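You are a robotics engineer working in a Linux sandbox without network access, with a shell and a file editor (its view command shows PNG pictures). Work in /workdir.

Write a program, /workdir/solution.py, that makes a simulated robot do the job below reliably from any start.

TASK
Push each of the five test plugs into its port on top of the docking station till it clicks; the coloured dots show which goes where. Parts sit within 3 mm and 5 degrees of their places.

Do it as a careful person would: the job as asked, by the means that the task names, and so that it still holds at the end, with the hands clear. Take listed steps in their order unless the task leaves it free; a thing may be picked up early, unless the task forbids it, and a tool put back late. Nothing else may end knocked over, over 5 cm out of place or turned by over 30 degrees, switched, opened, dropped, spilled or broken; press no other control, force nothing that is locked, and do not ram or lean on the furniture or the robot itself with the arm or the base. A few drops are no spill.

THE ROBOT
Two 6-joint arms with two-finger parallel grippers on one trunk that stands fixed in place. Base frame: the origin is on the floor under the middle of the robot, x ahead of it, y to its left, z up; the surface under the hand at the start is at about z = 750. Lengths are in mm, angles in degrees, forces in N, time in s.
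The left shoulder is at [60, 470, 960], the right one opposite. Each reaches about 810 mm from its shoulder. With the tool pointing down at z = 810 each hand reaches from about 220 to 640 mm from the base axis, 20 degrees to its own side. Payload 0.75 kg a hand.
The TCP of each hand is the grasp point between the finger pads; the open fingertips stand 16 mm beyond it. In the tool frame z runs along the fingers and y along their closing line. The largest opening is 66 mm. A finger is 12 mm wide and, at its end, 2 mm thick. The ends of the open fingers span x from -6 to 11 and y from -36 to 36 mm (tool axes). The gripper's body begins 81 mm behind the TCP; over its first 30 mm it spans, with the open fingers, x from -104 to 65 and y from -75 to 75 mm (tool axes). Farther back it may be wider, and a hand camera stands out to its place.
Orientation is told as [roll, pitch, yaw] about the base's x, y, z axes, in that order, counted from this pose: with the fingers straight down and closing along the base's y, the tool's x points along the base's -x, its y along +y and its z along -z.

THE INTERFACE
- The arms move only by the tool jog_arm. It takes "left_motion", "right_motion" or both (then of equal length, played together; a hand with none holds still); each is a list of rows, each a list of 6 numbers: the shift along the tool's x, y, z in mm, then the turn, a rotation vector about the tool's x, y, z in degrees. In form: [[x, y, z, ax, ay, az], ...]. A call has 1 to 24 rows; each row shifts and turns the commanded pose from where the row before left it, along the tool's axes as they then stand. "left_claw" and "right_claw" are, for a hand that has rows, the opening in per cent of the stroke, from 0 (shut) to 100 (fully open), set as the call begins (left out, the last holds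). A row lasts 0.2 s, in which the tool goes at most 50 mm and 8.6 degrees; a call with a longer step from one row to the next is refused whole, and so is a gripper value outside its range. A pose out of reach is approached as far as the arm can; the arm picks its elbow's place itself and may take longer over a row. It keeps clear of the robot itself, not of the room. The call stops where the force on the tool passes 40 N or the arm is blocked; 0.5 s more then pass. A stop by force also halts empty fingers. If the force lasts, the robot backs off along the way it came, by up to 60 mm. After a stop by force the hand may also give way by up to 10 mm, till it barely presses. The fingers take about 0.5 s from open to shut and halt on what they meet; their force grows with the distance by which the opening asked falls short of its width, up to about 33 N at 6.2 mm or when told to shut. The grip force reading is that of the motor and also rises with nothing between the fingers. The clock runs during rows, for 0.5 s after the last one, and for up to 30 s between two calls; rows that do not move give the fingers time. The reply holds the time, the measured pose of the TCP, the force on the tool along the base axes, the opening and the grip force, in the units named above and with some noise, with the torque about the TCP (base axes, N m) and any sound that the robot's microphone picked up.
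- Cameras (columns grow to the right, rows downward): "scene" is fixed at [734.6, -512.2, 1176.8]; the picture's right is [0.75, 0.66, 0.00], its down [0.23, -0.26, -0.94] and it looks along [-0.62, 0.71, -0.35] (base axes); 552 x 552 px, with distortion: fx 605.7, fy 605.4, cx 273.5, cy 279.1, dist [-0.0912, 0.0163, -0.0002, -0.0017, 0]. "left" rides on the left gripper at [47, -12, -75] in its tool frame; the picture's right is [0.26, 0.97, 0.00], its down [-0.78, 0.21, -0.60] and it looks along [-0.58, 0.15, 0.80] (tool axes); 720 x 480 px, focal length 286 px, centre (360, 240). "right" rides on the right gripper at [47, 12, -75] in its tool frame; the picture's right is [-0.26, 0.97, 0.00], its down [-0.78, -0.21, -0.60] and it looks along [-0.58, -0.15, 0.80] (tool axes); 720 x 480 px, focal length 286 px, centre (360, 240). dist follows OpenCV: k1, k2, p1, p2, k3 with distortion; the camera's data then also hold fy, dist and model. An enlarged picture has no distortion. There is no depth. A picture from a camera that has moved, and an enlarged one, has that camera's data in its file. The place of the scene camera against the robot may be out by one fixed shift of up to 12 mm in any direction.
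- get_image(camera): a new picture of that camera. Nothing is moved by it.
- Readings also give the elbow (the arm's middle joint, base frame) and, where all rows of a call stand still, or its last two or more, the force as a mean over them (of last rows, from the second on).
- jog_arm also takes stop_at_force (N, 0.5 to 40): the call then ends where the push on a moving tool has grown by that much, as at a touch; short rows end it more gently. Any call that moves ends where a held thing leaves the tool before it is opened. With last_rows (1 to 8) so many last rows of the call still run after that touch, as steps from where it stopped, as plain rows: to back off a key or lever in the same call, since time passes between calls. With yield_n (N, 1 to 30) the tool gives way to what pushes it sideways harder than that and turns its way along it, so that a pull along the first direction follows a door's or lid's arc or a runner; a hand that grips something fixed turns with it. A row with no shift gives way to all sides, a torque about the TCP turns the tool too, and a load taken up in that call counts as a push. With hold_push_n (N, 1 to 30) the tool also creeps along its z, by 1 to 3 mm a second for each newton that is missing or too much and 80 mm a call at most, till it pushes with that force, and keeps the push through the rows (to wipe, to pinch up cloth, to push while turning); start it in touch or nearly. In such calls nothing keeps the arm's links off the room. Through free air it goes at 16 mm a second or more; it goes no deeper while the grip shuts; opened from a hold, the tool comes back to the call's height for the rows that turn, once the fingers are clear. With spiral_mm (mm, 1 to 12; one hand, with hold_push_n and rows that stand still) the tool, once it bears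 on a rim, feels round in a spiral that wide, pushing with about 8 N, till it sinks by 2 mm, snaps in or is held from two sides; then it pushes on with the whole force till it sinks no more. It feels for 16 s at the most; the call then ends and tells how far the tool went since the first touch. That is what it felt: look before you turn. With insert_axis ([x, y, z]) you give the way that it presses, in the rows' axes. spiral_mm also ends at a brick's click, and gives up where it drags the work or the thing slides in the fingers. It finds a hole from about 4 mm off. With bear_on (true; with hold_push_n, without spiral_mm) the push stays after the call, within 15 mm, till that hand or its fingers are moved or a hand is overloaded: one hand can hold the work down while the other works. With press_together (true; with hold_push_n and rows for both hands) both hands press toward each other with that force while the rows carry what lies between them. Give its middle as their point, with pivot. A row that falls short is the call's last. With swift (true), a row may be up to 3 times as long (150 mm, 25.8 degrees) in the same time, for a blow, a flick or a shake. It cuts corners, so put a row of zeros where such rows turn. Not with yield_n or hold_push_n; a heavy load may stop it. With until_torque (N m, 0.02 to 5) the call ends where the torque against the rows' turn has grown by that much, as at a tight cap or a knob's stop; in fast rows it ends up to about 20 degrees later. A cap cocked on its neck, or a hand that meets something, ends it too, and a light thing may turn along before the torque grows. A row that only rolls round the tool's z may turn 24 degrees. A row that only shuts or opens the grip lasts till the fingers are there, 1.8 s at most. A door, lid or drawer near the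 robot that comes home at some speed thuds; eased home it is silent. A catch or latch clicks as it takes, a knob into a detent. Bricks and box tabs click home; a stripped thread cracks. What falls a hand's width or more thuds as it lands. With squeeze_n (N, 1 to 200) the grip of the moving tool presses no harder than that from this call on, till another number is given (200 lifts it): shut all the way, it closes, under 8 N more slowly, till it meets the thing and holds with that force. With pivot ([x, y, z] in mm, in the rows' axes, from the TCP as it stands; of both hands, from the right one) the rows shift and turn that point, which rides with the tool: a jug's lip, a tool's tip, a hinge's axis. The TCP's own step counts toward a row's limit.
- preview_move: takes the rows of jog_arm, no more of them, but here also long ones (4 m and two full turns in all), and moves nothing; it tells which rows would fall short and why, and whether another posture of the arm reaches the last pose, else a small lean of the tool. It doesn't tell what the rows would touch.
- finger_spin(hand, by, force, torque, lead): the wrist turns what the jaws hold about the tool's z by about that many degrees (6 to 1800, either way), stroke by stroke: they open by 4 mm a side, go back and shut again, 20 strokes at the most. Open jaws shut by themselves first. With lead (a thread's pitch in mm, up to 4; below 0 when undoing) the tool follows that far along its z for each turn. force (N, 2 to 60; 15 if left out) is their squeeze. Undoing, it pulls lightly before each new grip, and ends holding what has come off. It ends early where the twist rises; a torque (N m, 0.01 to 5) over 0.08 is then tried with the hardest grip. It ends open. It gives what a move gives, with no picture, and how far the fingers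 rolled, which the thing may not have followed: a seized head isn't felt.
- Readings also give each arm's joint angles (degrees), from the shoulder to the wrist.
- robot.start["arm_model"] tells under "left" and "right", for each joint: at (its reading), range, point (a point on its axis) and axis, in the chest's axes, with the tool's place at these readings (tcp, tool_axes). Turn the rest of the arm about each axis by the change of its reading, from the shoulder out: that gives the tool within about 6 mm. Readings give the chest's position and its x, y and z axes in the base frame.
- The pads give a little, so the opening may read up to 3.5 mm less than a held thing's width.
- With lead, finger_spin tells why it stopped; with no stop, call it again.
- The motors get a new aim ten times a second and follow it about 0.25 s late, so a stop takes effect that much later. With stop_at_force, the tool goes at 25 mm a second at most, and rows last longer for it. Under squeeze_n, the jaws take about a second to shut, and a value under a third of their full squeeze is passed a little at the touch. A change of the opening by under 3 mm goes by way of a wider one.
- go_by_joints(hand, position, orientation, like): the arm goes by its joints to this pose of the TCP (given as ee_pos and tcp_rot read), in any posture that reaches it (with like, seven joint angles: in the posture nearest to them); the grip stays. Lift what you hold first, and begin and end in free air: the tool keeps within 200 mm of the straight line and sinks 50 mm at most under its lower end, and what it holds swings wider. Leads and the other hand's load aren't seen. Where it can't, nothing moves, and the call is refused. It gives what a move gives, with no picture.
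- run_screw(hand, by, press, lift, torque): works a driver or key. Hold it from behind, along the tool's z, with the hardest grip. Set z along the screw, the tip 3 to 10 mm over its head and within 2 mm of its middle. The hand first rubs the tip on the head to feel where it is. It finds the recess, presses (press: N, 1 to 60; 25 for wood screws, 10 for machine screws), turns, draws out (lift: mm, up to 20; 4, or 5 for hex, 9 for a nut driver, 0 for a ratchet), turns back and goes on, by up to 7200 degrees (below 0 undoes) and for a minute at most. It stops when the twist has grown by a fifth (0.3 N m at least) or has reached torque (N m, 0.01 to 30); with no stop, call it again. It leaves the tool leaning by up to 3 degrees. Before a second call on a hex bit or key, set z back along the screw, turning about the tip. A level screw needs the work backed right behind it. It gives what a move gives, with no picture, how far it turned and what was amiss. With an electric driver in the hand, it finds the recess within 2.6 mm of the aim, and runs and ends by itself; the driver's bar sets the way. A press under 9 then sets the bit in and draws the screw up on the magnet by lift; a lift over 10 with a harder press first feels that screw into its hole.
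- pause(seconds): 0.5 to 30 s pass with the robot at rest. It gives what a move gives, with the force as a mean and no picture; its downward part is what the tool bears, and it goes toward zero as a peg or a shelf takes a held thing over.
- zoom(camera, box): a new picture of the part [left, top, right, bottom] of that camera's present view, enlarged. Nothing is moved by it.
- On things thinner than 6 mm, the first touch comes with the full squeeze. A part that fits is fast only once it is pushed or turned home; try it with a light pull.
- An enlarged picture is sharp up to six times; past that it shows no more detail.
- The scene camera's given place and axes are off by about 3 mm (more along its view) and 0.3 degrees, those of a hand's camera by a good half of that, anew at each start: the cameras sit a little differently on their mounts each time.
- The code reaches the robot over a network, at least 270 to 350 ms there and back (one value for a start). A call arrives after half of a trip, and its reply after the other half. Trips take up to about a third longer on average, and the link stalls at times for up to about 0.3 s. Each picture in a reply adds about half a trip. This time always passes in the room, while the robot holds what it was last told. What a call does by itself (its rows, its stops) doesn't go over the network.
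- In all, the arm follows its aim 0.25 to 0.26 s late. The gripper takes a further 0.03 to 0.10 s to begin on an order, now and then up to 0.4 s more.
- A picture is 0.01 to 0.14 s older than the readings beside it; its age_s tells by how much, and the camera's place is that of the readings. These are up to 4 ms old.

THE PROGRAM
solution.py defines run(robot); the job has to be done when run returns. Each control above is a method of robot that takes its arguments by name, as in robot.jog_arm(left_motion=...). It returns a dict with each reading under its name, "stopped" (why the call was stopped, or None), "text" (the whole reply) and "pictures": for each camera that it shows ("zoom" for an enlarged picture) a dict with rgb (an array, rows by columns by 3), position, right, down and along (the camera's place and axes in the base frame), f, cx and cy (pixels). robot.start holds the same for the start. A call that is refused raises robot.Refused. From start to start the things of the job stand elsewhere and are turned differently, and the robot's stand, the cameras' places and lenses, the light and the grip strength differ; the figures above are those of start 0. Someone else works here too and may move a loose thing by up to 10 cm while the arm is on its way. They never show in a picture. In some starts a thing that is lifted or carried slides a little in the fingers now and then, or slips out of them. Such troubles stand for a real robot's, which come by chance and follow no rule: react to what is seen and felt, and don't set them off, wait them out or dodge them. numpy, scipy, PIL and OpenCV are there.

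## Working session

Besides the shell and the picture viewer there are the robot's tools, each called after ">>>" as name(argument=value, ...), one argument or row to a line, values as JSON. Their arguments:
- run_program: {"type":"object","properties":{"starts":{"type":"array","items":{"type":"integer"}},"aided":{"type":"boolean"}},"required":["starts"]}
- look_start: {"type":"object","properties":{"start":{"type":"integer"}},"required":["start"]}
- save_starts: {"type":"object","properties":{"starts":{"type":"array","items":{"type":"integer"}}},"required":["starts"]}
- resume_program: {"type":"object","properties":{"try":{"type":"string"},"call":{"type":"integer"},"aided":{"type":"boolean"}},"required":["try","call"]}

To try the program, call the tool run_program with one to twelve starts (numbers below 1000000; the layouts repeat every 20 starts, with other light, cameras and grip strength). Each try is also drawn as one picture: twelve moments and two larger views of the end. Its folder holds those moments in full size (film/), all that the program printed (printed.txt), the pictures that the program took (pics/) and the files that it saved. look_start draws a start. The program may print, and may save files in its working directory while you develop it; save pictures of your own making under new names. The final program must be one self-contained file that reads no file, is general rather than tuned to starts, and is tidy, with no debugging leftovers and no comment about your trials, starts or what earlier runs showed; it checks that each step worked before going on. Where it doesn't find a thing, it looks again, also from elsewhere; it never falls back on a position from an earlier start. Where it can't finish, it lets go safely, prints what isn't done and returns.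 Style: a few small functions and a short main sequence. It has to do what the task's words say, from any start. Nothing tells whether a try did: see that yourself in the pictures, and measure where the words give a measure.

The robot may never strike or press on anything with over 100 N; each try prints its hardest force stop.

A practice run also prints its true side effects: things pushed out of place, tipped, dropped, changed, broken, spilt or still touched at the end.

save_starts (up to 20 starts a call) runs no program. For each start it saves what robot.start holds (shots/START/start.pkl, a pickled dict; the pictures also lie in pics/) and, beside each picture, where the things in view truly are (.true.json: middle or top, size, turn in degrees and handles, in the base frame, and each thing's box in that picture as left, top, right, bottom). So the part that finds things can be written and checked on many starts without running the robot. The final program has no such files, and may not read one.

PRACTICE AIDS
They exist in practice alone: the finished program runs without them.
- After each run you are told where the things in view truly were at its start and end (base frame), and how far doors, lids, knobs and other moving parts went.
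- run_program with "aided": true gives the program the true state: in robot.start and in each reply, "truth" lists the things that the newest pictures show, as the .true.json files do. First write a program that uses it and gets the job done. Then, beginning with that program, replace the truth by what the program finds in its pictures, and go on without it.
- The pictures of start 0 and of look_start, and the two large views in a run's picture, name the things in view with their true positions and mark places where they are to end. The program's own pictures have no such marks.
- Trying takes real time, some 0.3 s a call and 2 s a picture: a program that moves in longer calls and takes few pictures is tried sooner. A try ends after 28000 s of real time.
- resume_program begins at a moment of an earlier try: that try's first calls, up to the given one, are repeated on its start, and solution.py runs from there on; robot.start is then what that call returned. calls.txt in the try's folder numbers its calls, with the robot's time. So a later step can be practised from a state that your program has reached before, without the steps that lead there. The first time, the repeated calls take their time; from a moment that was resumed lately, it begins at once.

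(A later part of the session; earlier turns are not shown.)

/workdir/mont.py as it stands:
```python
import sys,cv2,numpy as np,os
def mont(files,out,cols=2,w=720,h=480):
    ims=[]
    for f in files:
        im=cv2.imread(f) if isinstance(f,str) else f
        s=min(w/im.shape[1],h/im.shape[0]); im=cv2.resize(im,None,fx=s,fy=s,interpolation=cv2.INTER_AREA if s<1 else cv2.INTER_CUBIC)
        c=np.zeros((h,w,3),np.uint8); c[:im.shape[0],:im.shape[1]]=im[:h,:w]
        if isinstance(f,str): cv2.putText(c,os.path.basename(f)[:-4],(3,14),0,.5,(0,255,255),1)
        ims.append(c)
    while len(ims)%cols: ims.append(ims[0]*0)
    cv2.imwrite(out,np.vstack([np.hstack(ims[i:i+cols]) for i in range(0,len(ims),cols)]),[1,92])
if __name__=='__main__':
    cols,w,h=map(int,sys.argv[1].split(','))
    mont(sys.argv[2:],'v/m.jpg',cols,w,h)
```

```bash
cd /workdir; cat src/p5_cell.py src/p6_job.py; cat ld.py lv.py t35.py
```

```text
# ---------------------------------------------------------------- the work place

# From where the table is searched: the hand, and its place from the dock.
LOOKOUTS = [(0, -100, 230), (0, 50, 230), (1, 60, 30), (1, -100, 30), (0, 140, 150), (0, -100, 380), (0, 80, 380),
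            (1, 140, -50), (1, -100, -80), (1, 0, 170), (0, -20, 90), (1, -10, -60)]


def viewpoint(hand, point, away, swivel=0.0, lean=0.0):
    """A pose from which the tool points at the point from `away` mm, leaning out as far as it must."""
    d = np.asarray(point) - hand.chain.shoulder
    outward = spin(z=np.degrees(np.arctan2(d[1], d[0])))
    for lean in np.arange(lean, 65, 5):
        pose = shift(*point) @ outward @ spin(y=-lean) @ spin(z=swivel) @ frame(DOWN) @ shift(z=-away)
        if hand.chain.stretch(pose) < 585:
            break
    return pose


def on_table(dock):
    """The dock's pose, made level and put at its known height."""
    return shift(*dock[:2, 3], TABLE_Z + DOCK_HEIGHT) @ spin(z=rotvec(dock)[2])


def level_grid(dock, xs, ys, z):
    x, y = np.meshgrid(np.arange(*xs), np.arange(*ys))
    return apply(dock, np.stack([x, y, np.full(x.shape, z - dock[2, 3])], -1))


class Cell:
    """The two hands and what is known of the things on the table."""

    def __init__(self, robot):
        self.hands = self.left, self.right = Hand(robot, "left"), Hand(robot, "right")
        self.dock = self.rack = None
        self.plugs, self.seated = {}, set()
        self.spots = np.zeros((0, 3))       # places to set a plug down, ringed by points that must be table
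        self.table = False                  # which of those points have been seen to be so

    def park(self, hand):
        rest = shift(330, hand.side * 400, 1020) @ spin(z=-hand.side * 15) @ frame(DOWN)
        if norm(gap(rest, hand.pose)) > 50:
            hand.swing(rest)

    def travel(self, hand, goal):
        self.park(self.left if hand is self.right else self.right)
        hand.swing(goal)

    def spy_dock(self):
        """Finds roughly where the dock is."""
        for hand, y in (self.right, -120), (self.right, -250), (self.right, 0), (self.left, 150), (self.left, 0):
            self.travel(hand, viewpoint(hand, [400, y, TABLE_Z + DOCK_HEIGHT], 170, hand.side * 45))
            found = find_dock(hand.look(), shift(400, -120, TABLE_Z + DOCK_HEIGHT), 400)
            if found:
                return on_table(found[0])
        raise Failed("the docking station was not found")

    def learn_dock(self):
        """Finds the dock and calibrates both arms by looking at it from several sides; tells whether
        the views agree."""
        self.dock, sightings, misfit = self.spy_dock(), [], 0.0
        for hand, (y, swivel, lean) in itertools.product((self.right, self.left), [(0, 50, 0), (30, 0, 30), (-20, 80, 20)]):
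            point = apply(self.dock, [0, -y * hand.side + 25 * (hand is self.left), 0])
            self.travel(hand, viewpoint(hand, point, 105, hand.side * swivel, lean))
            tag('dock')  #D
            view = hand.look()
            found = find_dock(view, self.dock, 70)
            trace('dock', hand.name, found and gap(found[0], self.dock))  #D
            if found:
                sightings.append(sighting(hand, view, *found))
                self.dock, misfit = calibrate(self.hands, sightings, self.dock)
        self.spots = level_grid(self.dock, (-105, 150, 27), (-80, 400, 32), TABLE_Z).reshape(-1, 3)
        return len(sightings) >= 5 and misfit < 40

    def note(self, name, pose):
        """Records where the plug is and, if it stands in the rack, where that is."""
        self.plugs[name] = pose
        slotted = [n for n in RACK_SLOTS if n in self.plugs and not lying(self.plugs[n]) and self.plugs[n][2, 3] < TABLE_Z + 40]
        if name in slotted:
            along = pose[:3, 0] * np.sign(pose[0, 0])
            if len(slotted) == 2:
                pair = (self.plugs["red"] - self.plugs["blue"])[:3, 3] / (RACK_SLOTS["red"] - RACK_SLOTS["blue"])
                along = pair if norm(pair - along) < 0.25 else along
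            self.rack = shift(*pose[:3, 3]) @ spin(z=np.degrees(np.arctan2(along[1], along[0]))) @ shift(-RACK_SLOTS[name], 0, -RACK_HEIGHT)
            trace('rack', self.rack[:3, 3], rotvec(self.rack))  #D

    def scan(self, hand, x, y, on_dock, doubted=np.zeros(3)):
        """Looks down from above this place for the plugs whose places are not known; at the doubted point last."""
        self.travel(hand, shift(x, y, 1030) @ frame(DOWN))
        if hand.width < STROKE - 3:
            hand.grip(STROKE)
        tag('scan')  #D
        view = hand.look()
        rings = self.spots[:, None] + np.vstack([circle(20) * r for r in (12, 28, 45)])
        self.table |= wooden(view, rings.reshape(-1, 3)).reshape(rings.shape[:2])
        floors = [(TABLE_Z, (-170, 230, 2), (-170, 500, 2))] + [(self.dock[2, 3], (-40, 40, 2), (-150, 150, 2))] * on_dock
        for name, (floor, xs, ys) in itertools.product(KINDS, floors):
            points = likely_places(view, name, level_grid(self.dock, xs, ys, floor + 15), floor) if name not in self.plugs else []
            for point in sorted(points, key=lambda point: norm(point - doubted) < 20):
                tag('far ' + name)  #D
                pose = find_plug(hand.look(point, 90), name, point, floor, 20)
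                if pose is not None:
                    self.note(name, pose)
                    tell(name)  #D
                    break

    def survey(self, least):
        """Looks over the table from at least so many places, and until all plugs are found."""
        for count, (i, x, y) in enumerate(LOOKOUTS):
            if count < least or len(self.plugs) < len(KINDS):
                self.scan(self.hands[i], *apply(self.dock, [x, y, 0])[:2], count >= least)

    def seek(self, name, doubted):
        """Looks for a plug, beginning near the point where it was thought to be. Only if it shows
        nowhere else is it taken to be there after all."""
        hand, pose = min(self.hands, key=lambda hand: norm(hand.chain.shoulder - doubted)), None
        places = [(self.hands[i], *apply(self.dock, [x, y, 0])[:2]) for i, x, y in LOOKOUTS]
        places.sort(key=lambda place: norm(doubted[:2] - place[1:] - [50, 0]))
        self.plugs.pop(name, None)
        for hand, x, y in [(hand, max(doubted[0] - 60, 260), doubted[1]), *places]:
            self.scan(hand, x, y, True, doubted)
            pose = self.plugs.pop(name, pose)
            if pose is not None and norm(body_middle(name, pose) - doubted) > 14:
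                break
        if pose is not None:
            self.note(name, pose)

    def planner(self, name, home=()):
        """A planner for this plug, as things are or as they will be with some more plugs home."""
        boxes = [PLATFORM, *dock_boxes(self.dock), *(rack_boxes(self.rack) if self.rack is not None else ())]
        boxes += [plug_box(other, port_pose(self.dock, other) if other in {*home, *self.seated} else pose)
                  for other, pose in self.plugs.items() if other != name]
        free = (np.mean(self.table, 1) > 0.93) & (distances(self.spots, boxes) > 31)
        return Planner(self.hands, name, self.dock, boxes, self.spots[free, :2])

    def best_order(self):
        """The order in which the plugs that are left hinder each other least."""
        @functools.cache
        def difficulty(name, home):
            return self.planner(name, home).difficulty(self.plugs[name])

        orders = itertools.permutations(name for name in KINDS if name in self.plugs and name not in self.seated)
        return min(orders, key=lambda order: sum(difficulty(name, frozenset(order[:i])) for i, name in enumerate(order)))


# ---------------------------------------------------------------- the job

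def sight_plug(cell, name, plan):
    """Brings the open fingers over the plug and measures it from there."""
    hand, known = plan.hand, cell.plugs[name]
    hand.grip(plan.opening, 1)
    cell.travel(hand, shift(z=HOVER) @ known @ plan.grasp)
    middle = body_middle(name, known)
    tag('near ' + name)  #D
    pose = find_plug(hand.look(middle, 80), name, middle, TABLE_Z if middle[2] < cell.dock[2, 3] else cell.dock[2, 3], 15)
    tell(name)  #D
    if pose is None:
        cell.seek(name, middle)
        raise Failed("it was not where it had been")
    cell.note(name, nearest_twin(name, pose, known))
    change = gap(cell.plugs[name], known)
    trace('   change', change)  #D
    if norm(change[:3]) > 10 or norm(change[3:]) > 12:
        raise Failed("it lies otherwise than it seemed")
    return cell.plugs[name]


def take(cell, name, plan):
    """Picks the plug up."""
    hand, pose = plan.hand, sight_plug(cell, name, plan)
    hand.settle(shift(z=22) @ pose @ plan.grasp, PAD, 2)
    hand.line(shift(z=7) @ pose @ plan.grasp, pace=5)
    tag('between ' + name)  #D
    pose = either(refit_plug(hand.look(body_middle(name, pose), 70), name, pose, (1, 1, 4, 3, 3, 1.5), np.eye(4)), pose)
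    width = squared(name, plan.grasp)[1]
    touching = headroom(name, pose, plan.grasp, width) < 2.5
    hand.settle(shift(z=-2 * touching) @ pose @ plan.grasp, PAD, 2, 2 + 4 * touching)
    grasp = inv(pose) @ hand.pose
    trace('   grasp off', inv(plan.grasp)[:3, :3] @ gap(grasp, plan.grasp)[3:], 'headroom', headroom(name, pose, grasp, width))  #D
    hand.grip(width + 5)
    hand.grip(0, 4)
    if abs(hand.width + 1.5 - width) > 2.7:
        hand.grip(plan.opening)
        hand.line(shift(z=HOVER) @ hand.pose, pace=5)
        raise Failed("the fingers did not close on it squarely")
    hand.held = inv(squared(name, grasp)[0])
    hand.line(shift(z=HOVER) @ hand.pose, pace=5)
    tag('held ' + name)  #D
    measure_held(hand, name, hand.look(body_middle(name, hand.pose @ hand.held), 70))


def empty(hand, name):
    return hand.width < KINDS[name].body[1] - 4


def measure_held(hand, name, view):
    """Updates how the plug sits in the fingers, and notes that it hides what is behind it."""
    if empty(hand, name):
        raise Failed("it slipped out of the fingers")
    for spread in (1.5, 5, 1.5, 3.5, 0.6, 3.5), (2, 15, 2, 8, 0.6, 8):
        pose = refit_plug(view, name, hand.pose @ hand.held, spread, hand.pose)
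        if pose is not None:
            hand.held = inv(hand.pose) @ pose
            break
    tell(name)  #D
    for core in body_core(name), tip_core(name):
        view.screen(apply(hand.pose @ hand.held, core * 1.15))


def check_grasp(name, plan):
    change = gap(*(squared(name, grasp)[0] for grasp in (inv(plan.hand.held), plan.grasp)))
    if norm(change[:3]) > 14 or norm(change[3:]) > 9:
        raise Failed("it has slid in the fingers")


def release(hand, name):
    """Lets go gently, with time for the plug to come to rest between the fingers, and draws the hand up."""
    width, hand.held = squared(name, inv(hand.held))[1], None
    hand.grip(width + 4, 5)
    hand.grip(width + 11)
    hand.line(shift(z=HOVER) @ hand.pose, pace=6)


def set_down(cell, name, plan):
    """Puts the held plug on the table."""
    hand, target = plan.hand, plan.target
    cell.travel(hand, shift(z=HOVER) @ target @ inv(hand.held))
    tag('down ' + name)  #D
    measure_held(hand, name, hand.look(body_middle(name, hand.pose @ hand.held), 70))
    goal = target @ inv(hand.held)
    hand.line(shift(z=8) @ goal)
    hand.line(shift(z=-3 - min(headroom(name, target, inv(hand.held), hand.width), 0)) @ goal, pace=3)
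    cell.plugs[name] = shift(*(hand.pose @ hand.held - target)[:2, 3]) @ target
    release(hand, name)
    tell(name)  #D


def sight_port(cell, name, hand):
    """Measures the held plug from above its port; returns the dock's pose as it shows there, or None."""
    tag('over ' + name)  #D
    view = hand.look((port_pose(cell.dock, name)[:3, 3] + body_middle(name, hand.pose @ hand.held)) / 2, 110)
    measure_held(hand, name, view)
    for other in cell.seated:
        view.screen(apply(port_pose(cell.dock, other), body_core(other) * 1.15))
    dock = refit_dock(view, cell.dock)
    cell.dock = on_table(either(dock, cell.dock))
    return dock


def press_home(hand, name, mouth, spiral):
    """Sets the held plug's tip on the port's mouth, feels for it and pushes; tells whether it clicked."""
    length = KINDS[name].tip[2]
    tip, goal = apply(hand.held, [0, 0, -length]), shift(z=length) @ mouth @ inv(hand.held)
    way = unit(hand.give(tip)[1] * [0.5, 0.5, 1])
    hand.line(shift(*way / way[2] * 8) @ goal, pace=4)
    hand.clicked = False
    hand.settle(shift(*way / way[2] * 3.5) @ goal, tip, 1.0)
    tag('last ' + name); hand.look(apply(mouth, [0, 0, 14]), 70); tell(name)  #D
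    sank = hand.feel(way, spiral)
    trace('   FELT', name, sank, hand.clicked, apply(hand.pose, tip) - mouth[:3, 3], gap(hand.pose, goal)[:3])  #D
    for force, lenience in (15, 0.5), (24, 0.0):
        miss = apply(hand.pose, tip) - mouth[:3, 3]
        if not hand.clicked and (sank or miss[2] < -3.5):
            hand.push(shift(*miss * [lenience, lenience, 1] - 3 * UP) @ goal, tip, force)
            trace('   PUSHED', name, force, hand.clicked, apply(hand.pose, tip) - mouth[:3, 3])  #D
    tag('pressed ' + name); hand.look(apply(mouth, [0, 0, 14]), 70); tell(name)  #D
    return hand.clicked


def insert(cell, name, plan):
    """Pushes the held plug into its port; tells whether it clicked."""
    hand, seat = plan.hand, inv(cell.dock) @ plan.target

    def over(dock, height):
        return shift(z=KINDS[name].tip[2] + height) @ dock @ seat @ inv(hand.held)

    check_grasp(name, plan)
    cell.travel(hand, over(cell.dock, 36))
    dock = sight_port(cell, name, hand)
    if dock is None:
        before, dock = cell.dock, cell.spy_dock()
        cell.dock = dock
        if norm(gap(dock, before)) > 8:
            raise Failed("the docking station has moved")
        cell.travel(hand, over(dock, 36))
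    for spiral in 4, 5, 7:
        check_grasp(name, plan)
        hand.settle(over(dock, 15), PAD, 5, 5)
        dock = either(sight_port(cell, name, hand), dock)
        if press_home(hand, name, dock @ seat, spiral):
            cell.seated.add(name)
            cell.plugs[name] = dock @ seat
            release(hand, name)
            return True
        hand.settle(over(dock, 15), PAD, 5, 5)
    return False


def next_move(cell, name, stuck):
    """What to do with the plug as it now lies or is held. One that is `stuck` is only set down."""
    for hand in cell.hands:
        if hand.held is not None:
            hand.grip(0)
            if not empty(hand, name):
                planner, held = cell.planner(name), Plan(0, hand, inv(hand.held))
                plan = NO_PLAN if stuck else planner.into_port(held)
                back = held._replace(cost=1000, target=cell.plugs[name])
                return plan if plan.cost < 20 else easiest([plan, planner.aside(held), back])
            hand.held = None
            cell.seek(name, hand.pose[:3, 3])
    for again in False, True:
        if again and name in cell.plugs:
            cell.seek(name, body_middle(name, cell.plugs[name]))
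        plan = cell.planner(name).plan(cell.plugs[name]) if name in cell.plugs else NO_PLAN
        if plan.cost < np.inf:
            return plan
    return NO_PLAN


def plug_in(cell, name):
    """Gets one plug home, by way of the table if it has to be taken anew."""
    stuck = False
    for tries_left in range(9, -3, -1):
        try:
            plan = next_move(cell, name, stuck or tries_left <= 0)
            if plan.hand is None or (plan.hand.held is None and tries_left <= 0):
                return
            trace('PLAN', name, plan.hand.name, plan.cost, 'open', plan.opening, 'lean', np.degrees(np.arctan2(-plan.grasp[2, 0], -plan.grasp[2, 2])), plan.target[:3, 3], 'stretch', plan.hand.chain.stretch(plan.target @ plan.grasp))  #D
            if plan.hand.held is None:
                stuck = False
                take(cell, name, plan)
            if plan.target[2, 3] < cell.dock[2, 3] - 10:
                set_down(cell, name, plan)
            elif insert(cell, name, plan):
                return
            else:
                stuck = True
        except Failed as trouble:
            print(f"The {name} plug: {trouble}.")
            trace('FAILED', name, trouble)  #D


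def inspect(cell):
    """Looks whether the plugs that clicked are still home, and forgets those that are not."""
    hand, doubtful = cell.right, set(cell.seated)
    hand.grip(STROKE, 1)
    for swivel, lean in (-40, 25), (20, 10):
        if doubtful:
            cell.travel(hand, viewpoint(hand, apply(cell.dock, [15, 0, 25]), 100, swivel, lean))
            tag('inspect')  #D
            dock = (find_dock(hand.look(), cell.dock, 70) or [cell.dock])[0]
        for name in sorted(doubtful):
            home = port_pose(dock, name)
            pose = refit_plug(hand.look(body_middle(name, home), 80), name, home, (1, 1, 2, 1, 1, 3.5), np.eye(4))
            tell(name)  #D
            if pose is not None and pose[2, 3] - home[2, 3] < 6:
                doubtful.remove(name)
    for name in doubtful:
        trace('NOT HOME', name)  #D
        cell.seated.remove(name)
        del cell.plugs[name]


def run(robot):
    cell = Cell(robot)
    _T['truth'] = robot.start.get('truth')  #D
    try:
        for hand in cell.hands:
            hand.find_fingers()
        if not any(cell.learn_dock() for _ in range(3)):
            raise Failed("the docking station could not be measured")
        for lookouts in 4, 0, 0:
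            if len(cell.seated) < len(KINDS):
                cell.survey(lookouts)
                for name in cell.best_order():
                    plug_in(cell, name)
                inspect(cell)
        for hand in cell.hands:
            cell.park(hand)
    except (Failed, robot.Refused) as trouble:
        print(f"Stopped: {trouble}.")
    missing = [name for name in KINDS if name not in cell.seated]
    print("Not plugged in: " + ", ".join(missing) if missing else "All five plugs clicked home.")
import pickle,json,time
exec(''.join(open(f'src/{p}.py').read() for p in ('p1_base','p2_see','p2b_plug','p3_arm','p4_plan')))
from lv import lv
from mont import mont
np.set_printoptions(precision=2, suppress=True, linewidth=200)
def trace(*a): pass
def true_pose(t):
    name=t['name'].split()[0]; k=KINDS[name]
    R=turn([0,0,t['yaw']])@turn([t['tilt'],0,0])
    return frame(R,t['centre'])@shift(z=-(k.body[2]-k.tip[2])/2)
def getview(run,n):
    d=lv(run,n); v=View(d['picture'],d['pose'])
    for side in 1,-1: v.screen(apply(d['tool'],finger(side,d['width'])[FINGER[:,2]>-40]),d['tool']@spin(x=-90*side)@shift(z=d['width']/2))
    return d,v
def draw(view,name,pose,e=None,crop=True,im=None):
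    im=view.rgb[...,::-1].copy() if im is None else im
    for core,g,c in ((body_core(name),ROUNDING,(255,0,255)),(tip_core(name),0,(255,255,0))):
        uv=view.project(outline(view,apply(pose,core),g)[0])
        cv2.polylines(im,[np.round(uv*16).astype(np.int32)],True,c,1,cv2.LINE_AA,4)
    if e is not None:
        for p,ok in zip(view.project(e.points+e.normals*e.miss[:,None]),abs(e.miss*e.scale)<1):
            cv2.circle(im,tuple(np.round(p*16).astype(int)),20,(0,255,0) if ok else (0,0,255),-1,cv2.LINE_AA,4)
    if crop:
        uv=view.project(apply(pose,np.vstack([body_core(name),tip_core(name)]))); c=(uv.min(0)+uv.max(0))/2; r=np.ptp(uv,axis=0).max()*.7+8
        x0,y0=np.clip(c-r,0,[700,460]).astype(int); x1,y1=np.maximum(c+r,[x0+10,y0+10]).astype(int); im=im[y0:y1,x0:x1]
    return im
import glob
def views(run,tags):
    for n in range(len(glob.glob(f'runs/{run}/view*'))):
        d=pickle.load(open(f'runs/{run}/view{n:03d}.pkl','rb'))
        if d['tag'].startswith(tags): yield (n,*getview(run,n))
def truth_of(run,d,name):
    m=pickle.load(open(f'runs/{run}/meta.pkl','rb'))
    t=[t for t in d['truth']+m['truth'] if t['name'].startswith(name)][0]
    return m['M']@true_pose(t)
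import pickle,cv2,numpy as np,sys
from mont import mont
def lv(run,n):
    d=pickle.load(open(f'runs/{run}/view{n:03d}.pkl','rb')); d['picture']['rgb']=cv2.imdecode(d['picture']['png'],1); return d
def show(run,ns,cols=3,w=600,h=400,out='v/m.jpg'):
    ims=[]
    for n in ns:
        d=lv(run,n); im=d['picture']['rgb'][...,::-1].copy(); cv2.putText(im,f"{n} {d['tag']}",(5,25),0,.8,(0,255,255),2); ims.append(im)
    mont(ims,out,cols,w,h)
if __name__=='__main__':
    c,w,h=map(int,sys.argv[2].split(','))
    show(sys.argv[1],[int(a) for a in sys.argv[3:]],c,w,h)
exec(open('ld.py').read())
import sys
run=sys.argv[1]; ims=[]
for n in map(int,sys.argv[2:]):
    d,v=getview(run,n); name=d['tag'].split()[1]
    pose0=d['tool']@d['held']
    pose,share=fit_plug(v,name,pose0,(1.5,5,1.5,3.5,.6,3.5),(3,2,1.5,1,.6,.5),.55,axes=d['tool'])
    e=plug_edges(v,name,pose,.6)
    print(n,share,len(e.miss),(~v.hidden(outline(v,apply(pose,body_core(name)),ROUNDING)[0])).sum())
    ims.append(draw(v,name,pose,e))
mont(ims,'v/m.jpg',3,440,440)
```

```bash
cd /workdir; python3 sm.py 014_start11 | cut -c1-420; python3 sm.py 014_start16 | cut -c1-420
```

```text
##### 014_start11  measured one. | The white plug: stopped in row 7 (right hand): the force on the tool passed its limit at 41 N (the readings are from after the stop); the commanded pose is now the measured one. | The white plug: it lies otherwise than it seemed. | The white plug: stopped in row 9 (right hand): the held thing left the tool; the commanded pose is now the measured one. | All five plugs clicked home.
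fing76 fing63 cost 5.53 6 
91.3 YELLOW l c3 lean38 z836 str561: near(v18 1.13) d1°3mm bet0.90 off[-1,-1,0] hel0.85 ove0.90 port86(2) ove0.93 port70(1) L<0,-4,854 t1> FELT TF [-1, 1, -4] PUSH15 T [-1, 2, -8] P<0,0,846 t1> 
175.4 GREEN l c5 lean45 z836 str579: near(v25 1.11) d2°4mm bet0.97 off[-1,1,0] hel0.62 ove0.88 port92(0) ove0.88 port93(0) L<0,-2,861 t1> FELT TF [-1, 1, -9] PUSH15 T [-1, 2, -12] P<0,1,844 t1> !err[1, -1, 12] 
245.3 BLUE l c18 lean-45 z757 str561: near(v32 1.01) d1°2mm bet0.90 off[1,-1,0] hel0.65 dow0.47(v35 4°4mm) dow0.51(v35 17°7mm) !err[3, -2, 11] !err[-1, 1, -9] 
303.0 BLUE r c7 lean55 z836 str427: near(v36 1.27) d5°9mm bet0.92(v37 8°1mm) off[0,-1,1] hel0.65(v38 6°3mm) ove0.70 port88(6) ove0.75 port77(0) L<-1,6,855 t6> FELT FF [2, 1, -1] P<0,1,850 t4> !err[1, -2, -16] !err[1, -8, -15] ove0.75 port77(5) L<-1,8,853 t7> FELT TF [0, -4, 0] PUSH15 T [1, -4, -1] P<0,3,847 t6> 
421.7 RED l c1 lean30 z836 str549: near(v46 0.95) d2°1mm bet0.69 off[1,0,1] hel0.71 ove0.77(v49 2°5mm) port64(6) ove0.83 port58(0) L<0,0,861 t5> FELT TT [1, -2, -9] P<0,-1,850 t7> 
485.9 WHITE l c11 lean-70 z756 str543: near(v53 0.98) d0°3mm bet0.84 off[1,0,2] hel0.44(v55 1°1mm) dow0.45(v56 1°0mm) !err[-1, 1, -8] 
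536.8 WHITE r c5 lean50 z836 str401: near(v57 0.99) d2°5mm bet0.68 off[-1,-1,1] hel0.53(v59 1°0mm) ove0.34(v60 6°5mm) port36(4) ove0.27(v61 1°1mm) ove0.28(v61 1°0mm) port40(1) L<0,1,862 t5> FELT FF [2, -2, -4] PUSH15 F [2, -3, -4] **FAILED white stopped in row 9 (right hand): the force on the tool passed its limit at 40 N (the readings are f** 
625.8 WHITE r c8 lean55 z836 str435: ove0.12(v63 3°5mm) ove0.12(v63 9°5mm) port40(7) ove0.12(v64 3°5mm) ove0.13(v64 10°5mm) port41(1) L<-1,2,876 t48> FELT FF [-5, -7, -22] **FAILED white stopped in row 8 (right hand): the force on the tool passed its limit at 40 N (the readings are f** 
663.0 WHITE r c8 lean55 z836 str430: ove0.12(v66 3°5mm) ove0.12(v66 6°6mm) port31(1) ove0.12(v67 3°5mm) ove0.13(v67 11°5mm) port41(0) L<-1,0,874 t49> FELT FF [-2, -14, -23] **FAILED white stopped in row 7 (right hand): the force on the tool passed its limit at 40 N (the readings are f** 
700.2 WHITE r c8 lean55 z836 str429: ove0.12(v69 2°5mm) ove0.12(v69 9°5mm) port18(3) ove0.13(v71 3°5mm) ove0.14(v71 9°6mm) port41(2) L<0,1,875 t50> FELT FF [-1, -8, -22] **FAILED white stopped in row 7 (right hand): the force on the tool passed its limit at 40 N (the readings are f** 
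748.9 WHITE r c8 lean55 z836 str431: ove0.12(v73 3°5mm) ove0.12(v73 9°5mm) port35(3) ove0.12(v74 3°5mm) ove0.13(v74 7°6mm) port40(0) L<-1,1,877 t50> FELT FF [-4, -6, -24] **FAILED white stopped in row 5 (right hand): the force on the tool passed its limit at 42 N (the readings are f** 
787.8 WHITE r c8 lean55 z836 str428: ove0.12(v76 2°4mm) ove0.12(v76 5°6mm) port25(1) ove0.12(v77 3°5mm) ove0.12(v77 10°5mm) port41(1) L<0,1,875 t50> FELT FF [-10, -12, -22] **FAILED white stopped in row 8 (right hand): the force on the tool passed its limit at 40 N (the readings are f** 
825.3 WHITE r c8 lean55 z836 str430: ove0.11(v79 2°4mm) ove0.13(v79 9°5mm) port26(2) ove0.12(v80 3°5mm) ove0.13(v80 10°5mm) port40(0) L<0,1,877 t51> FELT FF [-3, -11, -24] **FAILED white stopped in row 5 (right hand): the force on the tool passed its limit at 41 N (the readings are f** 
863.5 WHITE r c8 lean55 z836 str431: ove0.13(v82 3°5mm) ove0.12(v82 8°6mm) port30(1) ove0.12(v83 3°5mm) ove0.13(v83 9°5mm) port41(0) L<0,1,875 t51> FELT FF [-3, -11, -23] **FAILED white stopped in row 7 (right hand): the force on the tool passed its limit at 41 N (the readings are f** 
899.8 WHITE r c13 lean55 z756 str462: dow0.05(v85 1°1mm) dow0.11(v85 10°6mm) !err[1, -4, -7] ins_b1.00(z4) ins_g0.91(z2) ins_r0.99(z3) ins_y0.94(z2) 
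941.9 WHITE r c4 lean50 z836 str400: near(v91 1.00) d4°18mm **FAILED white it lies otherwise than it seemed** 
959.4 WHITE r c4 lean50 z836 str400: near(v92 1.03) d0°1mm bet0.86 off[-1,0,0] hel0.55 ove0.30(v95 2°0mm) ove0.31(v95 19°5mm) port32(3) ove0.30(v96 1°0mm) ove0.33(v96 20°5mm) port42(1) L<-4,3,860 t15> FELT FF [-5, -2, -8] **FAILED white stopped in row 9 (right hand): the held thing left the tool; the commanded pose is now the measur** far white(v99 0.17) far white(v100 0.36) far white(v101 0.20) far white(v102 0.74) 
1040.3 WHITE r c0 lean20 z836 str460: near(v103 0.76) d1°2mm bet0.74 off[0,0,0] hel0.54(v105 4°8mm) ove0.48(v106 3°5mm) port62(4) ove0.62 port38(1) L<0,5,859 t0> FELT TT [1, 0, -12] P<-1,3,843 t2> ins_b1.00(z4) ins_g0.91(z2) ins_r0.97(z3) ins_w0.72(z2) ins_y0.94(z2)
##### 014_start16 The blue plug: it was not where it had been. | The blue plug: it lies otherwise than it seemed. | The blue plug: it lies otherwise than it seemed. | Not plugged in: white
fing76 fing63 far white(v13 0.46) far white(v14 0.48) far white(v15 0.22) cost 4.88 6 
94.1 GREEN l c3 lean20 z763 str530: near(v21 1.06) d1°6mm bet0.81 off[1,0,1] hel0.95 dow0.78 
152.0 GREEN r c0 lean20 z836 str510: near(v25 1.09) d1°4mm bet0.93 off[0,1,0] hel0.85 ove0.94 port223(1) ove0.88 port201(0) L<1,1,860 t2> FELT TT [0, 0, -12] P<0,0,845 t2> 
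207.4 BLUE l c11 lean-45 z757 str507: near(v32 1.03) d0°4mm bet0.99 off[0,-1,0] hel0.80 !err[4, -3, 6] dow0.53(v35 6°2mm) !err[3, -3, 9] !err[-1, 2, -9] 
271.2 BLUE r c5 lean50 z836 str439: near(v36 0.00) **FAILED blue it was not where it had been** 
317.1 BLUE r c10 lean-45 z757 str459: near(v39 0.73) d180°24mm **FAILED blue it lies otherwise than it seemed** 
343.9 BLUE l c13 lean90 z757 str530: near(v40 1.10) d180°24mm **FAILED blue it lies otherwise than it seemed** 
369.8 BLUE r c10 lean-70 z757 str441: near(v41 1.01) d5°4mm bet0.78 off[2,0,1] hel0.54(v43 1°2mm) dow0.35(v44 0°0mm) dow0.37(v44 1°0mm) !err[2, 2, 7] 
428.0 BLUE r c4 lean50 z836 str439: near(v45 1.41) d1°7mm bet0.90(v46 6°1mm) off[1,-1,-1] hel0.61 ove0.81(v48 5°4mm) port90(7) ove0.79 port59(1) L<-1,3,855 t5> FELT TT [1, -1, -4] P<-1,1,848 t5> 
488.1 RED l c0 lean30 z836 str550: near(v52 0.90) d3°3mm bet0.90 off[-2,-1,-1] hel0.69 ove0.83 port76(8) ove0.84 port62(1) L<-1,-2,860 t5> FELT TT [0, 0, -9] P<-1,0,849 t6> 
551.8 YELLOW l c4 lean38 z836 str569: near(v59 1.13) d0°4mm bet0.83 off[-1,0,0] hel0.83 ove0.95 port80(1) ove0.95 port52(0) L<1,-4,855 t1> FELT TT [0, 1, -6] P<0,0,846 t3> !err[0, -1, 8] far white(v67 0.27) far white(v68 0.22) far white(v71 0.38) far white(v72 0.37) far white(v75 0.49) far white(v76 0.44) far white(v77 0.49) far white(v78 0.53) far white(v79 0.44) far white(v80 0.44) far white(v82 0.41) far white(v83
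```

```bash
cd /workdir; python3 sm.py 014_start15 | cut -c1-360; python3 sm.py 014_start12 | cut -c1-360 | head -30
```

```text
##### 014_start15  been. | The white plug: stopped in row 3 (right hand): the held thing left the tool; the commanded pose is now the measured one. | The white plug: it was not where it had been. | The white plug: it was not where it had been. | The white plug: it was not where it had been. | The white plug: it was not where it had been. | The white plug: it
fing72 fing80 !err[-2, -1, -10] far white(v14 0.73) cost 6.98 6 
93.7 GREEN r c0 lean10 z835 str437: near(v18 1.12) d2°6mm bet0.88 off[1,0,0] hel0.94 ove0.93 port183(4) ove0.98 port144(0) L<-2,2,860 t1> FELT TT [2, -1, -12] P<-2,-2,845 t5> 
170.2 YELLOW r c4 lean10 z836 str422: near(v25 1.08) d1°8mm bet1.01 off[0,1,-1] hel0.77(v27 1°4mm) ove0.95 port183(5) ove0.96 port188(0) L<1,0,858 t1> FELT TT [0, 0, -8] P<0,-1,846 t2> 
229.6 BLUE r c0 lean10 z836 str365: near(v32 0.99) d0°7mm bet0.98 off[1,1,1] hel0.97(v34 1°4mm) ove0.93 port54(6) ove0.87 port43(0) L<0,5,853 t0> FELT TT [1, -1, -4] P<0,3,848 t9> 
297.3 RED r c0 lean30 z836 str404: near(v39 0.87) d5°7mm bet0.92 off[0,1,0] hel0.85 ove0.75 port46(5) ove0.82 port41(1) L<-1,2,861 t7> FELT TF [1, 5, -6] PUSH15 F [0, 2, -9] PUSH24 T [1, 2, -10] P<-1,1,850 t10> 
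374.7 WHITE r c24 lean130 z756 str539: near(v46 0.50) far white(v48 0.48) far white(v49 0.48) far white(v52 0.38) far white(v53 0.12) far white(v56 0.49) far white(v57 0.43) far white(v60 0.26) far white(v63 0.50) far white(v64 0.44) far white(v67 0.46) far white(v68 0.46) far white(v69 0.75) far white(v73 0.38) far white(v74 0.26) far white(v77 0.25) far wh
554.0 WHITE r c22 lean130 z756 str538: !err[-3, 0, 7] near(v103 0.42) far white(v105 0.47) far white(v106 0.47) far white(v109 0.46) far white(v110 0.13) far white(v113 0.51) far white(v114 0.44) !err[0, 2, -7] far white(v117 0.28) far white(v120 0.41) far white(v121 0.51) far white(v124 0.46) far white(v125 0.46) far white(v126 0.74) far white(v130 0.38) fa
742.9 WHITE r c22 lean130 z756 str538: !err[-1, 0, 7] near(v159 0.79) d1°5mm bet0.56 off[-2,-1,0] **FAILED white stopped in row 3 (right hand): the held thing left the tool; the commanded pose is now the measur** 
796.3 WHITE r c19 lean130 z756 str535: near(v163 0.33) !err[1, -2, -7] far white(v165 0.46) far white(v166 0.12) far white(v169 0.46) far white(v170 0.10) far white(v173 0.48) far white(v174 0.45) far white(v177 0.22) far white(v180 0.42) far white(v181 0.51) far white(v182 0.78) far white(v184 0.48) far white(v185 0.46) far white(v186 0.53) far white(v190 0
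998.4 WHITE r c20 lean130 z756 str535: near(v220 0.34) far white(v222 0.48) far white(v223 0.47) far white(v226 0.46) !err[2, -2, -7] far white(v229 0.50) far white(v230 0.45) !err[-1, 3, -8] far white(v233 0.23) far white(v236 0.46) far white(v237 0.53) far white(v238 0.79) far white(v240 0.44) far white(v241 0.46) far white(v242 0.50) far white(v246 0.38) 
1193.1 WHITE r c19 lean130 z756 str535: near(v275 0.43) far white(v277 0.48) far white(v278 0.45) far white(v281 0.46) far white(v282 0.15) far white(v285 0.48) far white(v286 0.43) !err[1, 1, -7] far white(v289 0.30) far white(v292 0.44) far white(v293 0.53) far white(v294 0.79) far white(v296 0.46) far white(v297 0.45) far white(v298 0.47) far white(v302 0
1387.7 WHITE r c19 lean130 z756 str535: near(v332 0.43) far white(v334 0.46) far white(v335 0.49) far white(v338 0.46) far white(v339 0.13) far white(v342 0.47) far white(v343 0.44) far white(v346 0.20) far white(v349 0.43) far white(v350 0.53) far white(v351 0.78) far white(v353 0.50) far white(v354 0.46) far white(v355 0.46) far white(v359 0.25) far white(
1584.5 WHITE r c19 lean130 z756 str535: near(v389 0.30) !err[1, -1, -8] far white(v391 0.46) far white(v392 0.15) far white(v395 0.47) far white(v396 0.14) far white(v399 0.48) far white(v400 0.43) !err[0, 1, -7] far white(v403 0.23) far white(v406 0.44) far white(v407 0.53) far white(v408 0.78) far white(v410 0.47) far white(v411 0.44) far white(v412 0.48) 
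1779.0 WHITE r c19 lean130 z756 str535: near(v445 0.75) d0°5mm bet0.51(v446 1°0mm) off[0,-1,-1] hel0.48(v447 2°3mm) dow0.35(v448 4°1mm) !err[1, 0, 9] !err[0, 0, -8] ins_b1.00(z4) ins_g0.91(z2) ins_r0.90(z6) ins_y0.95(z2) 
1859.4 WHITE r c4 lean50 z836 str226: near(v454 0.98) d0°6mm bet0.72 off[3,0,-1] hel0.57 ove0.55(v457 6°2mm) port38(4) ove0.52(v458 0°1mm) port61(1) L<5,2,859 t5> FELT TF [-2, -2, -7] PUSH15 F [-1, -2, -8] PUSH24 T [-3, -1, -13] P<1,2,843 t4> ins_b0.99(z4) ins_g0.91(z2) ins_r0.93(z5) ins_w0.72(z4) ins_y0.95(z2)
##### 014_start12 hite plug: it was not where it had been. | The white plug: it was not where it had been. | The white plug: it was not where it had been. | The white plug: it was not where it had been. | The white plug: it was not where it had been. | The white plug: it was not where it had been. | The white plug: it was not where it had been. | The white p
fing64 fing81 far white(v14 0.44) far white(v15 0.41) far white(v16 0.44) far white(v18 0.36) far white(v19 0.24) far white(v20 0.22) far white(v22 0.34) far white(v23 0.11) far white(v24 0.17) far white(v26 0.40) far white(v27 0.24) !err[2, 0, 7] far white(v29 0.23) far white(v30 0.14) far white(v31 0.26) far white(v33 0.26) far white(v36 0.20) far white(v3
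220.1 GREEN l c3 lean20 z763 str515: near(v61 1.11) d4°4mm bet0.83 off[-1,0,-1] hel0.80 dow0.81 
277.9 GREEN r c0 lean20 z835 str416: near(v65 0.94) d4°4mm bet0.68(v66 5°1mm) off[0,0,0] hel0.68 ove0.98 port63(2) ove0.94 port41(0) L<3,4,858 t1> FELT TT [-1, -4, -10] P<0,0,844 t1> 
351.5 YELLOW l c9 lean90 z760 str519: near(v72 1.32) d0°3mm bet0.90 off[0,0,1] hel0.61 dow0.89 
407.8 YELLOW l c5 lean55 z836 str568: near(v76 1.43) d1°3mm bet0.99 off[0,2,-1] hel0.97 ove0.99 port66(5) ove1.07 port74(0) L<-2,-2,855 t1> FELT FF [-2, -5, 1] P<-4,-5,854 t3> !err[-3, 3, -15] !err[1, 3, -7] ove0.92 port65(1) L<0,-1,855 t1> FELT TT [2, -3, -7] P<0,0,846 t2> !err[1, -1, 10] 
495.5 BLUE r c1 lean30 z836 str380: !err[-2, 0, -10] near(v86 1.07) d1°7mm bet0.93 off[1,-1,1] hel0.73 ove0.95 port64(2) ove0.97 port52(1) L<3,5,854 t3> FELT TT [-3, -4, -4] P<-1,0,847 t5> 
564.4 RED r c4 lean30 z836 str445: near(v93 1.11) d1°8mm bet0.96 off[0,0,-2] hel0.81 ove0.92 port46(4) ove0.98 port44(0) L<1,2,860 t0> FELT TT [-2, 5, -7] P<-1,0,850 t6> ins_b1.01(z3) ins_g0.91(z2) ins_r0.97(z3) ins_y0.94(z2) far white(v106 0.38) far white(v107 0.41) far white(v108 0.22) far white(v110 0.34) far white(v111 0.24) far white(v112 0.32) far whit
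698.4 WHITE r c8 lean-90 z756 str520: near(v124 0.62) d1°4mm bet0.66 off[2,-1,0] hel0.33(v126 4°0mm) hel0.32(v126 5°1mm) dow0.41(v127 3°2mm) !err[2, 0, 8] 
759.0 WHITE r c4 lean50 z836 str274: near(v128 0.97) d2°6mm bet0.79 off[-1,-2,1] hel0.48(v130 14°1mm) ove0.30(v131 7°1mm) ove0.36(v131 25°0mm) port145(11) **FAILED white it has slid in the fingers** 
812.0 WHITE r c19 lean86 z756 str493: dow0.40(v132 2°2mm) 
843.9 WHITE r c4 lean50 z836 str278: near(v133 0.96) d9°4mm bet0.76 off[-1,1,1] hel0.46(v135 13°3mm) ove0.30(v136 1°5mm) ove0.32(v136 11°10mm) port124(0) ove0.32(v137 1°4mm) ove0.35(v137 14°4mm) port111(1) L<5,7,860 t5> FELT TF [-1, 3, -5] PUSH15 F [-1, 2, -8] PUSH24 F [-1, 2, -8] P<2,6,849 t15> ove0.50(v140 5°3mm) port139(2) L<4,8,859 t10> FELT TF [-1, -1, 
978.2 WHITE r c9 lean54 z756 str458: dow0.26(v146 8°5mm) dow0.29(v146 19°8mm) !err[3, 2, 9] !err[-2, -2, -7] 
1008.7 WHITE r c4 lean50 z836 str275: near(v147 1.05) d2°5mm bet0.82 off[-1,0,2] hel0.38(v149 7°3mm) ove0.35(v150 6°2mm) port137(2) ove0.35(v151 1°1mm) port115(0) L<-1,0,862 t7> FELT FF [-1, 4, -11] **FAILED white stopped in row 7 (right hand): the force on the tool passed its limit at 40 N (the readings are f** 
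1079.6 WHITE r c14 lean61 z836 str456: !err[-5, -1, -10] ~pop@1086.0 !err[4, 0, 12] ove0.37(v153 4°4mm) port49(3) ove0.29(v154 1°0mm) ove0.31(v154 2°6mm) port50(1) L<0,5,862 t32> FELT TF [0, 3, -13] PUSH15 F [-2, 4, -15] PUSH24 F [-1, 4, -15] P<-1,7,844 t69> ove0.27(v157 2°3mm) ove0.39(v157 55°17mm) port50(1) L<3,-1,859 t124> FELT TF [0, -1, -16] PUSH15 F [0
1153.9 WHITE r c11 lean3 z836 str391: ove0.23(v160 5°8mm) ove0.20(v160 16°7mm) port95(5) ove0.29(v161 6°9mm) ove0.28(v161 6°12mm) port67(0) L<-7,3,862 t95> FELT FF [-5, -10, -14] **FAILED white stopped in row 5 (right hand): the force on the tool passed its limit at 50 N (the readings are f** 
1196.6 WHITE r c11 lean3 z836 str390: ove0.26(v163 3°8mm) ove0.17(v163 32°4mm) port85(3) ove0.28(v164 5°9mm) ove0.33(v164 22°13mm) port70(0) L<-7,3,859 t95> FELT FF [-15, -5, -14] **FAILED white stopped in row 7 (right hand): the force on the tool passed its limit at 44 N (the readings are f** 
1231.7 WHITE r c1000 lean3 z760 str464: dow0.14(v166 3°8mm) dow0.24(v166 30°10mm) !err[5, 1, 14] !err[-2, 0, -11] ins_b1.00(z3) ins_g0.92(z2) ins_r1.01(z2) ins_y0.95(z2) 
1265.8 WHITE r c4 lean50 z836 str275: near(v172 0.06) far white(v174 0.13) far white(v175 0.20) far white(v176 0.11) far white(v178 0.20) far white(v180 0.51) far white(v181 0.09) far white(v182 0.36) far white(v183 0.32) far white(v184 0.50) far white(v185 0.34) far white(v187 0.21) far white(v188 0.19) far white(v189 0.23) far white(v190 0.10) far white(v1
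1459.4 WHITE r c9 lean90 z756 str516: near(v229 0.22) far white(v231 0.24) far white(v232 0.24) far white(v233 0.16) far white(v235 0.20) far white(v237 0.36) far white(v238 0.22) far white(v239 0.32) far white(v240 0.57) far white(v241 0.21) far white(v242 0.27) far white(v244 0.19) far white(v245 0.20) far white(v246 0.24) far white(v247 0.43) far white(v2
1669.0 WHITE r c9 lean90 z756 str516: near(v288 0.29) far white(v290 0.14) far white(v291 0.20) far white(v292 0.11) far white(v294 0.20) far white(v295 0.27) far white(v297 0.47) far white(v298 0.18) far white(v299 0.35) far white(v300 0.50) far white(v301 0.35) far white(v302 0.18) far white(v304 0.21) far white(v305 0.18) far white(v306 0.23) far white(v3
1873.7 WHITE r c9 lean90 z756 str516: near(v344 0.22) far white(v346 0.23) far white(v347 0.18) far white(v348 0.13) far white(v350 0.20) far white(v352 0.27) far white(v353 0.23) far white(v354 0.36) far white(v355 0.53) far white(v356 0.22) far white(v357 0.31) far white(v359 0.34) far white(v360 0.17) far white(v361 0.29) far white(v362 0.12) far white(v3
2080.6 WHITE r c9 lean90 z756 str516: near(v400 0.25) far white(v402 0.26) far white(v403 0.17) far white(v404 0.11) far white(v406 0.20) far white(v408 0.29) far white(v409 0.21) far white(v410 0.37) far white(v411 0.52) far white(v412 0.22) far white(v413 0.30) far white(v415 0.37) far white(v416 0.17) far white(v417 0.18) far white(v418 0.29) far white(v4
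2295.2 WHITE r c9 lean90 z756 str516: near(v457 0.20) far white(v459 0.16) far white(v460 0.22) far white(v461 0.11) far white(v463 0.20) far white(v465 0.51) far white(v466 0.22) far white(v467 0.37) far white(v468 0.50) far white(v469 0.26) far white(v470 0.32) far white(v472 0.36) far white(v473 0.18) far white(v474 0.18) far white(v475 0.26) far white(v4
2505.2 WHITE r c9 lean90 z756 str516: near(v512 0.28) far white(v514 0.18) far white(v515 0.24) far white(v516 0.12) far white(v518 0.20) far white(v519 0.08) far white(v521 0.39) far white(v522 0.21) far white(v523 0.36) far white(v524 0.55) far white(v525 0.23) far white(v526 0.18) far white(v528 0.19) far white(v529 0.17) far white(v530 0.29) far white(v5
2720.1 WHITE r c9 lean90 z756 str516: near(v570 0.23) far white(v572 0.14) far white(v573 0.16) far white(v574 0.11) far white(v576 0.20) far white(v578 0.31) far white(v579 0.22) far white(v580 0.34) far white(v581 0.52) far white(v582 0.30) far white(v583 0.32) far white(v585 0.34) far white(v586 0.18) far white(v587 0.26) far white(v588 0.33) far white(v5
2935.1 WHITE r c9 lean90 z756 str516: near(v628 0.26) far white(v630 0.14) far white(v631 0.16) far white(v632 0.11) far white(v634 0.20) far white(v635 0.06) far white(v637 0.50) far white(v638 0.09) far white(v639 0.34) far white(v640 0.54) far white(v641 0.43) far white(v642 0.19) far white(v644 0.20) far white(v645 0.17) far white(v646 0.26) far white(v6
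```

```bash
cd /workdir; python3 lv.py 014_start11 3,560,373 57 58 59 60 61 62 63 64 95; cp v/m.jpg v/a.jpg; python3 lv.py 014_start12 3,560,373 128 129 130 131 135 136 137 138 139; cp v/m.jpg v/b.jpg
```

```text
(no output)
```

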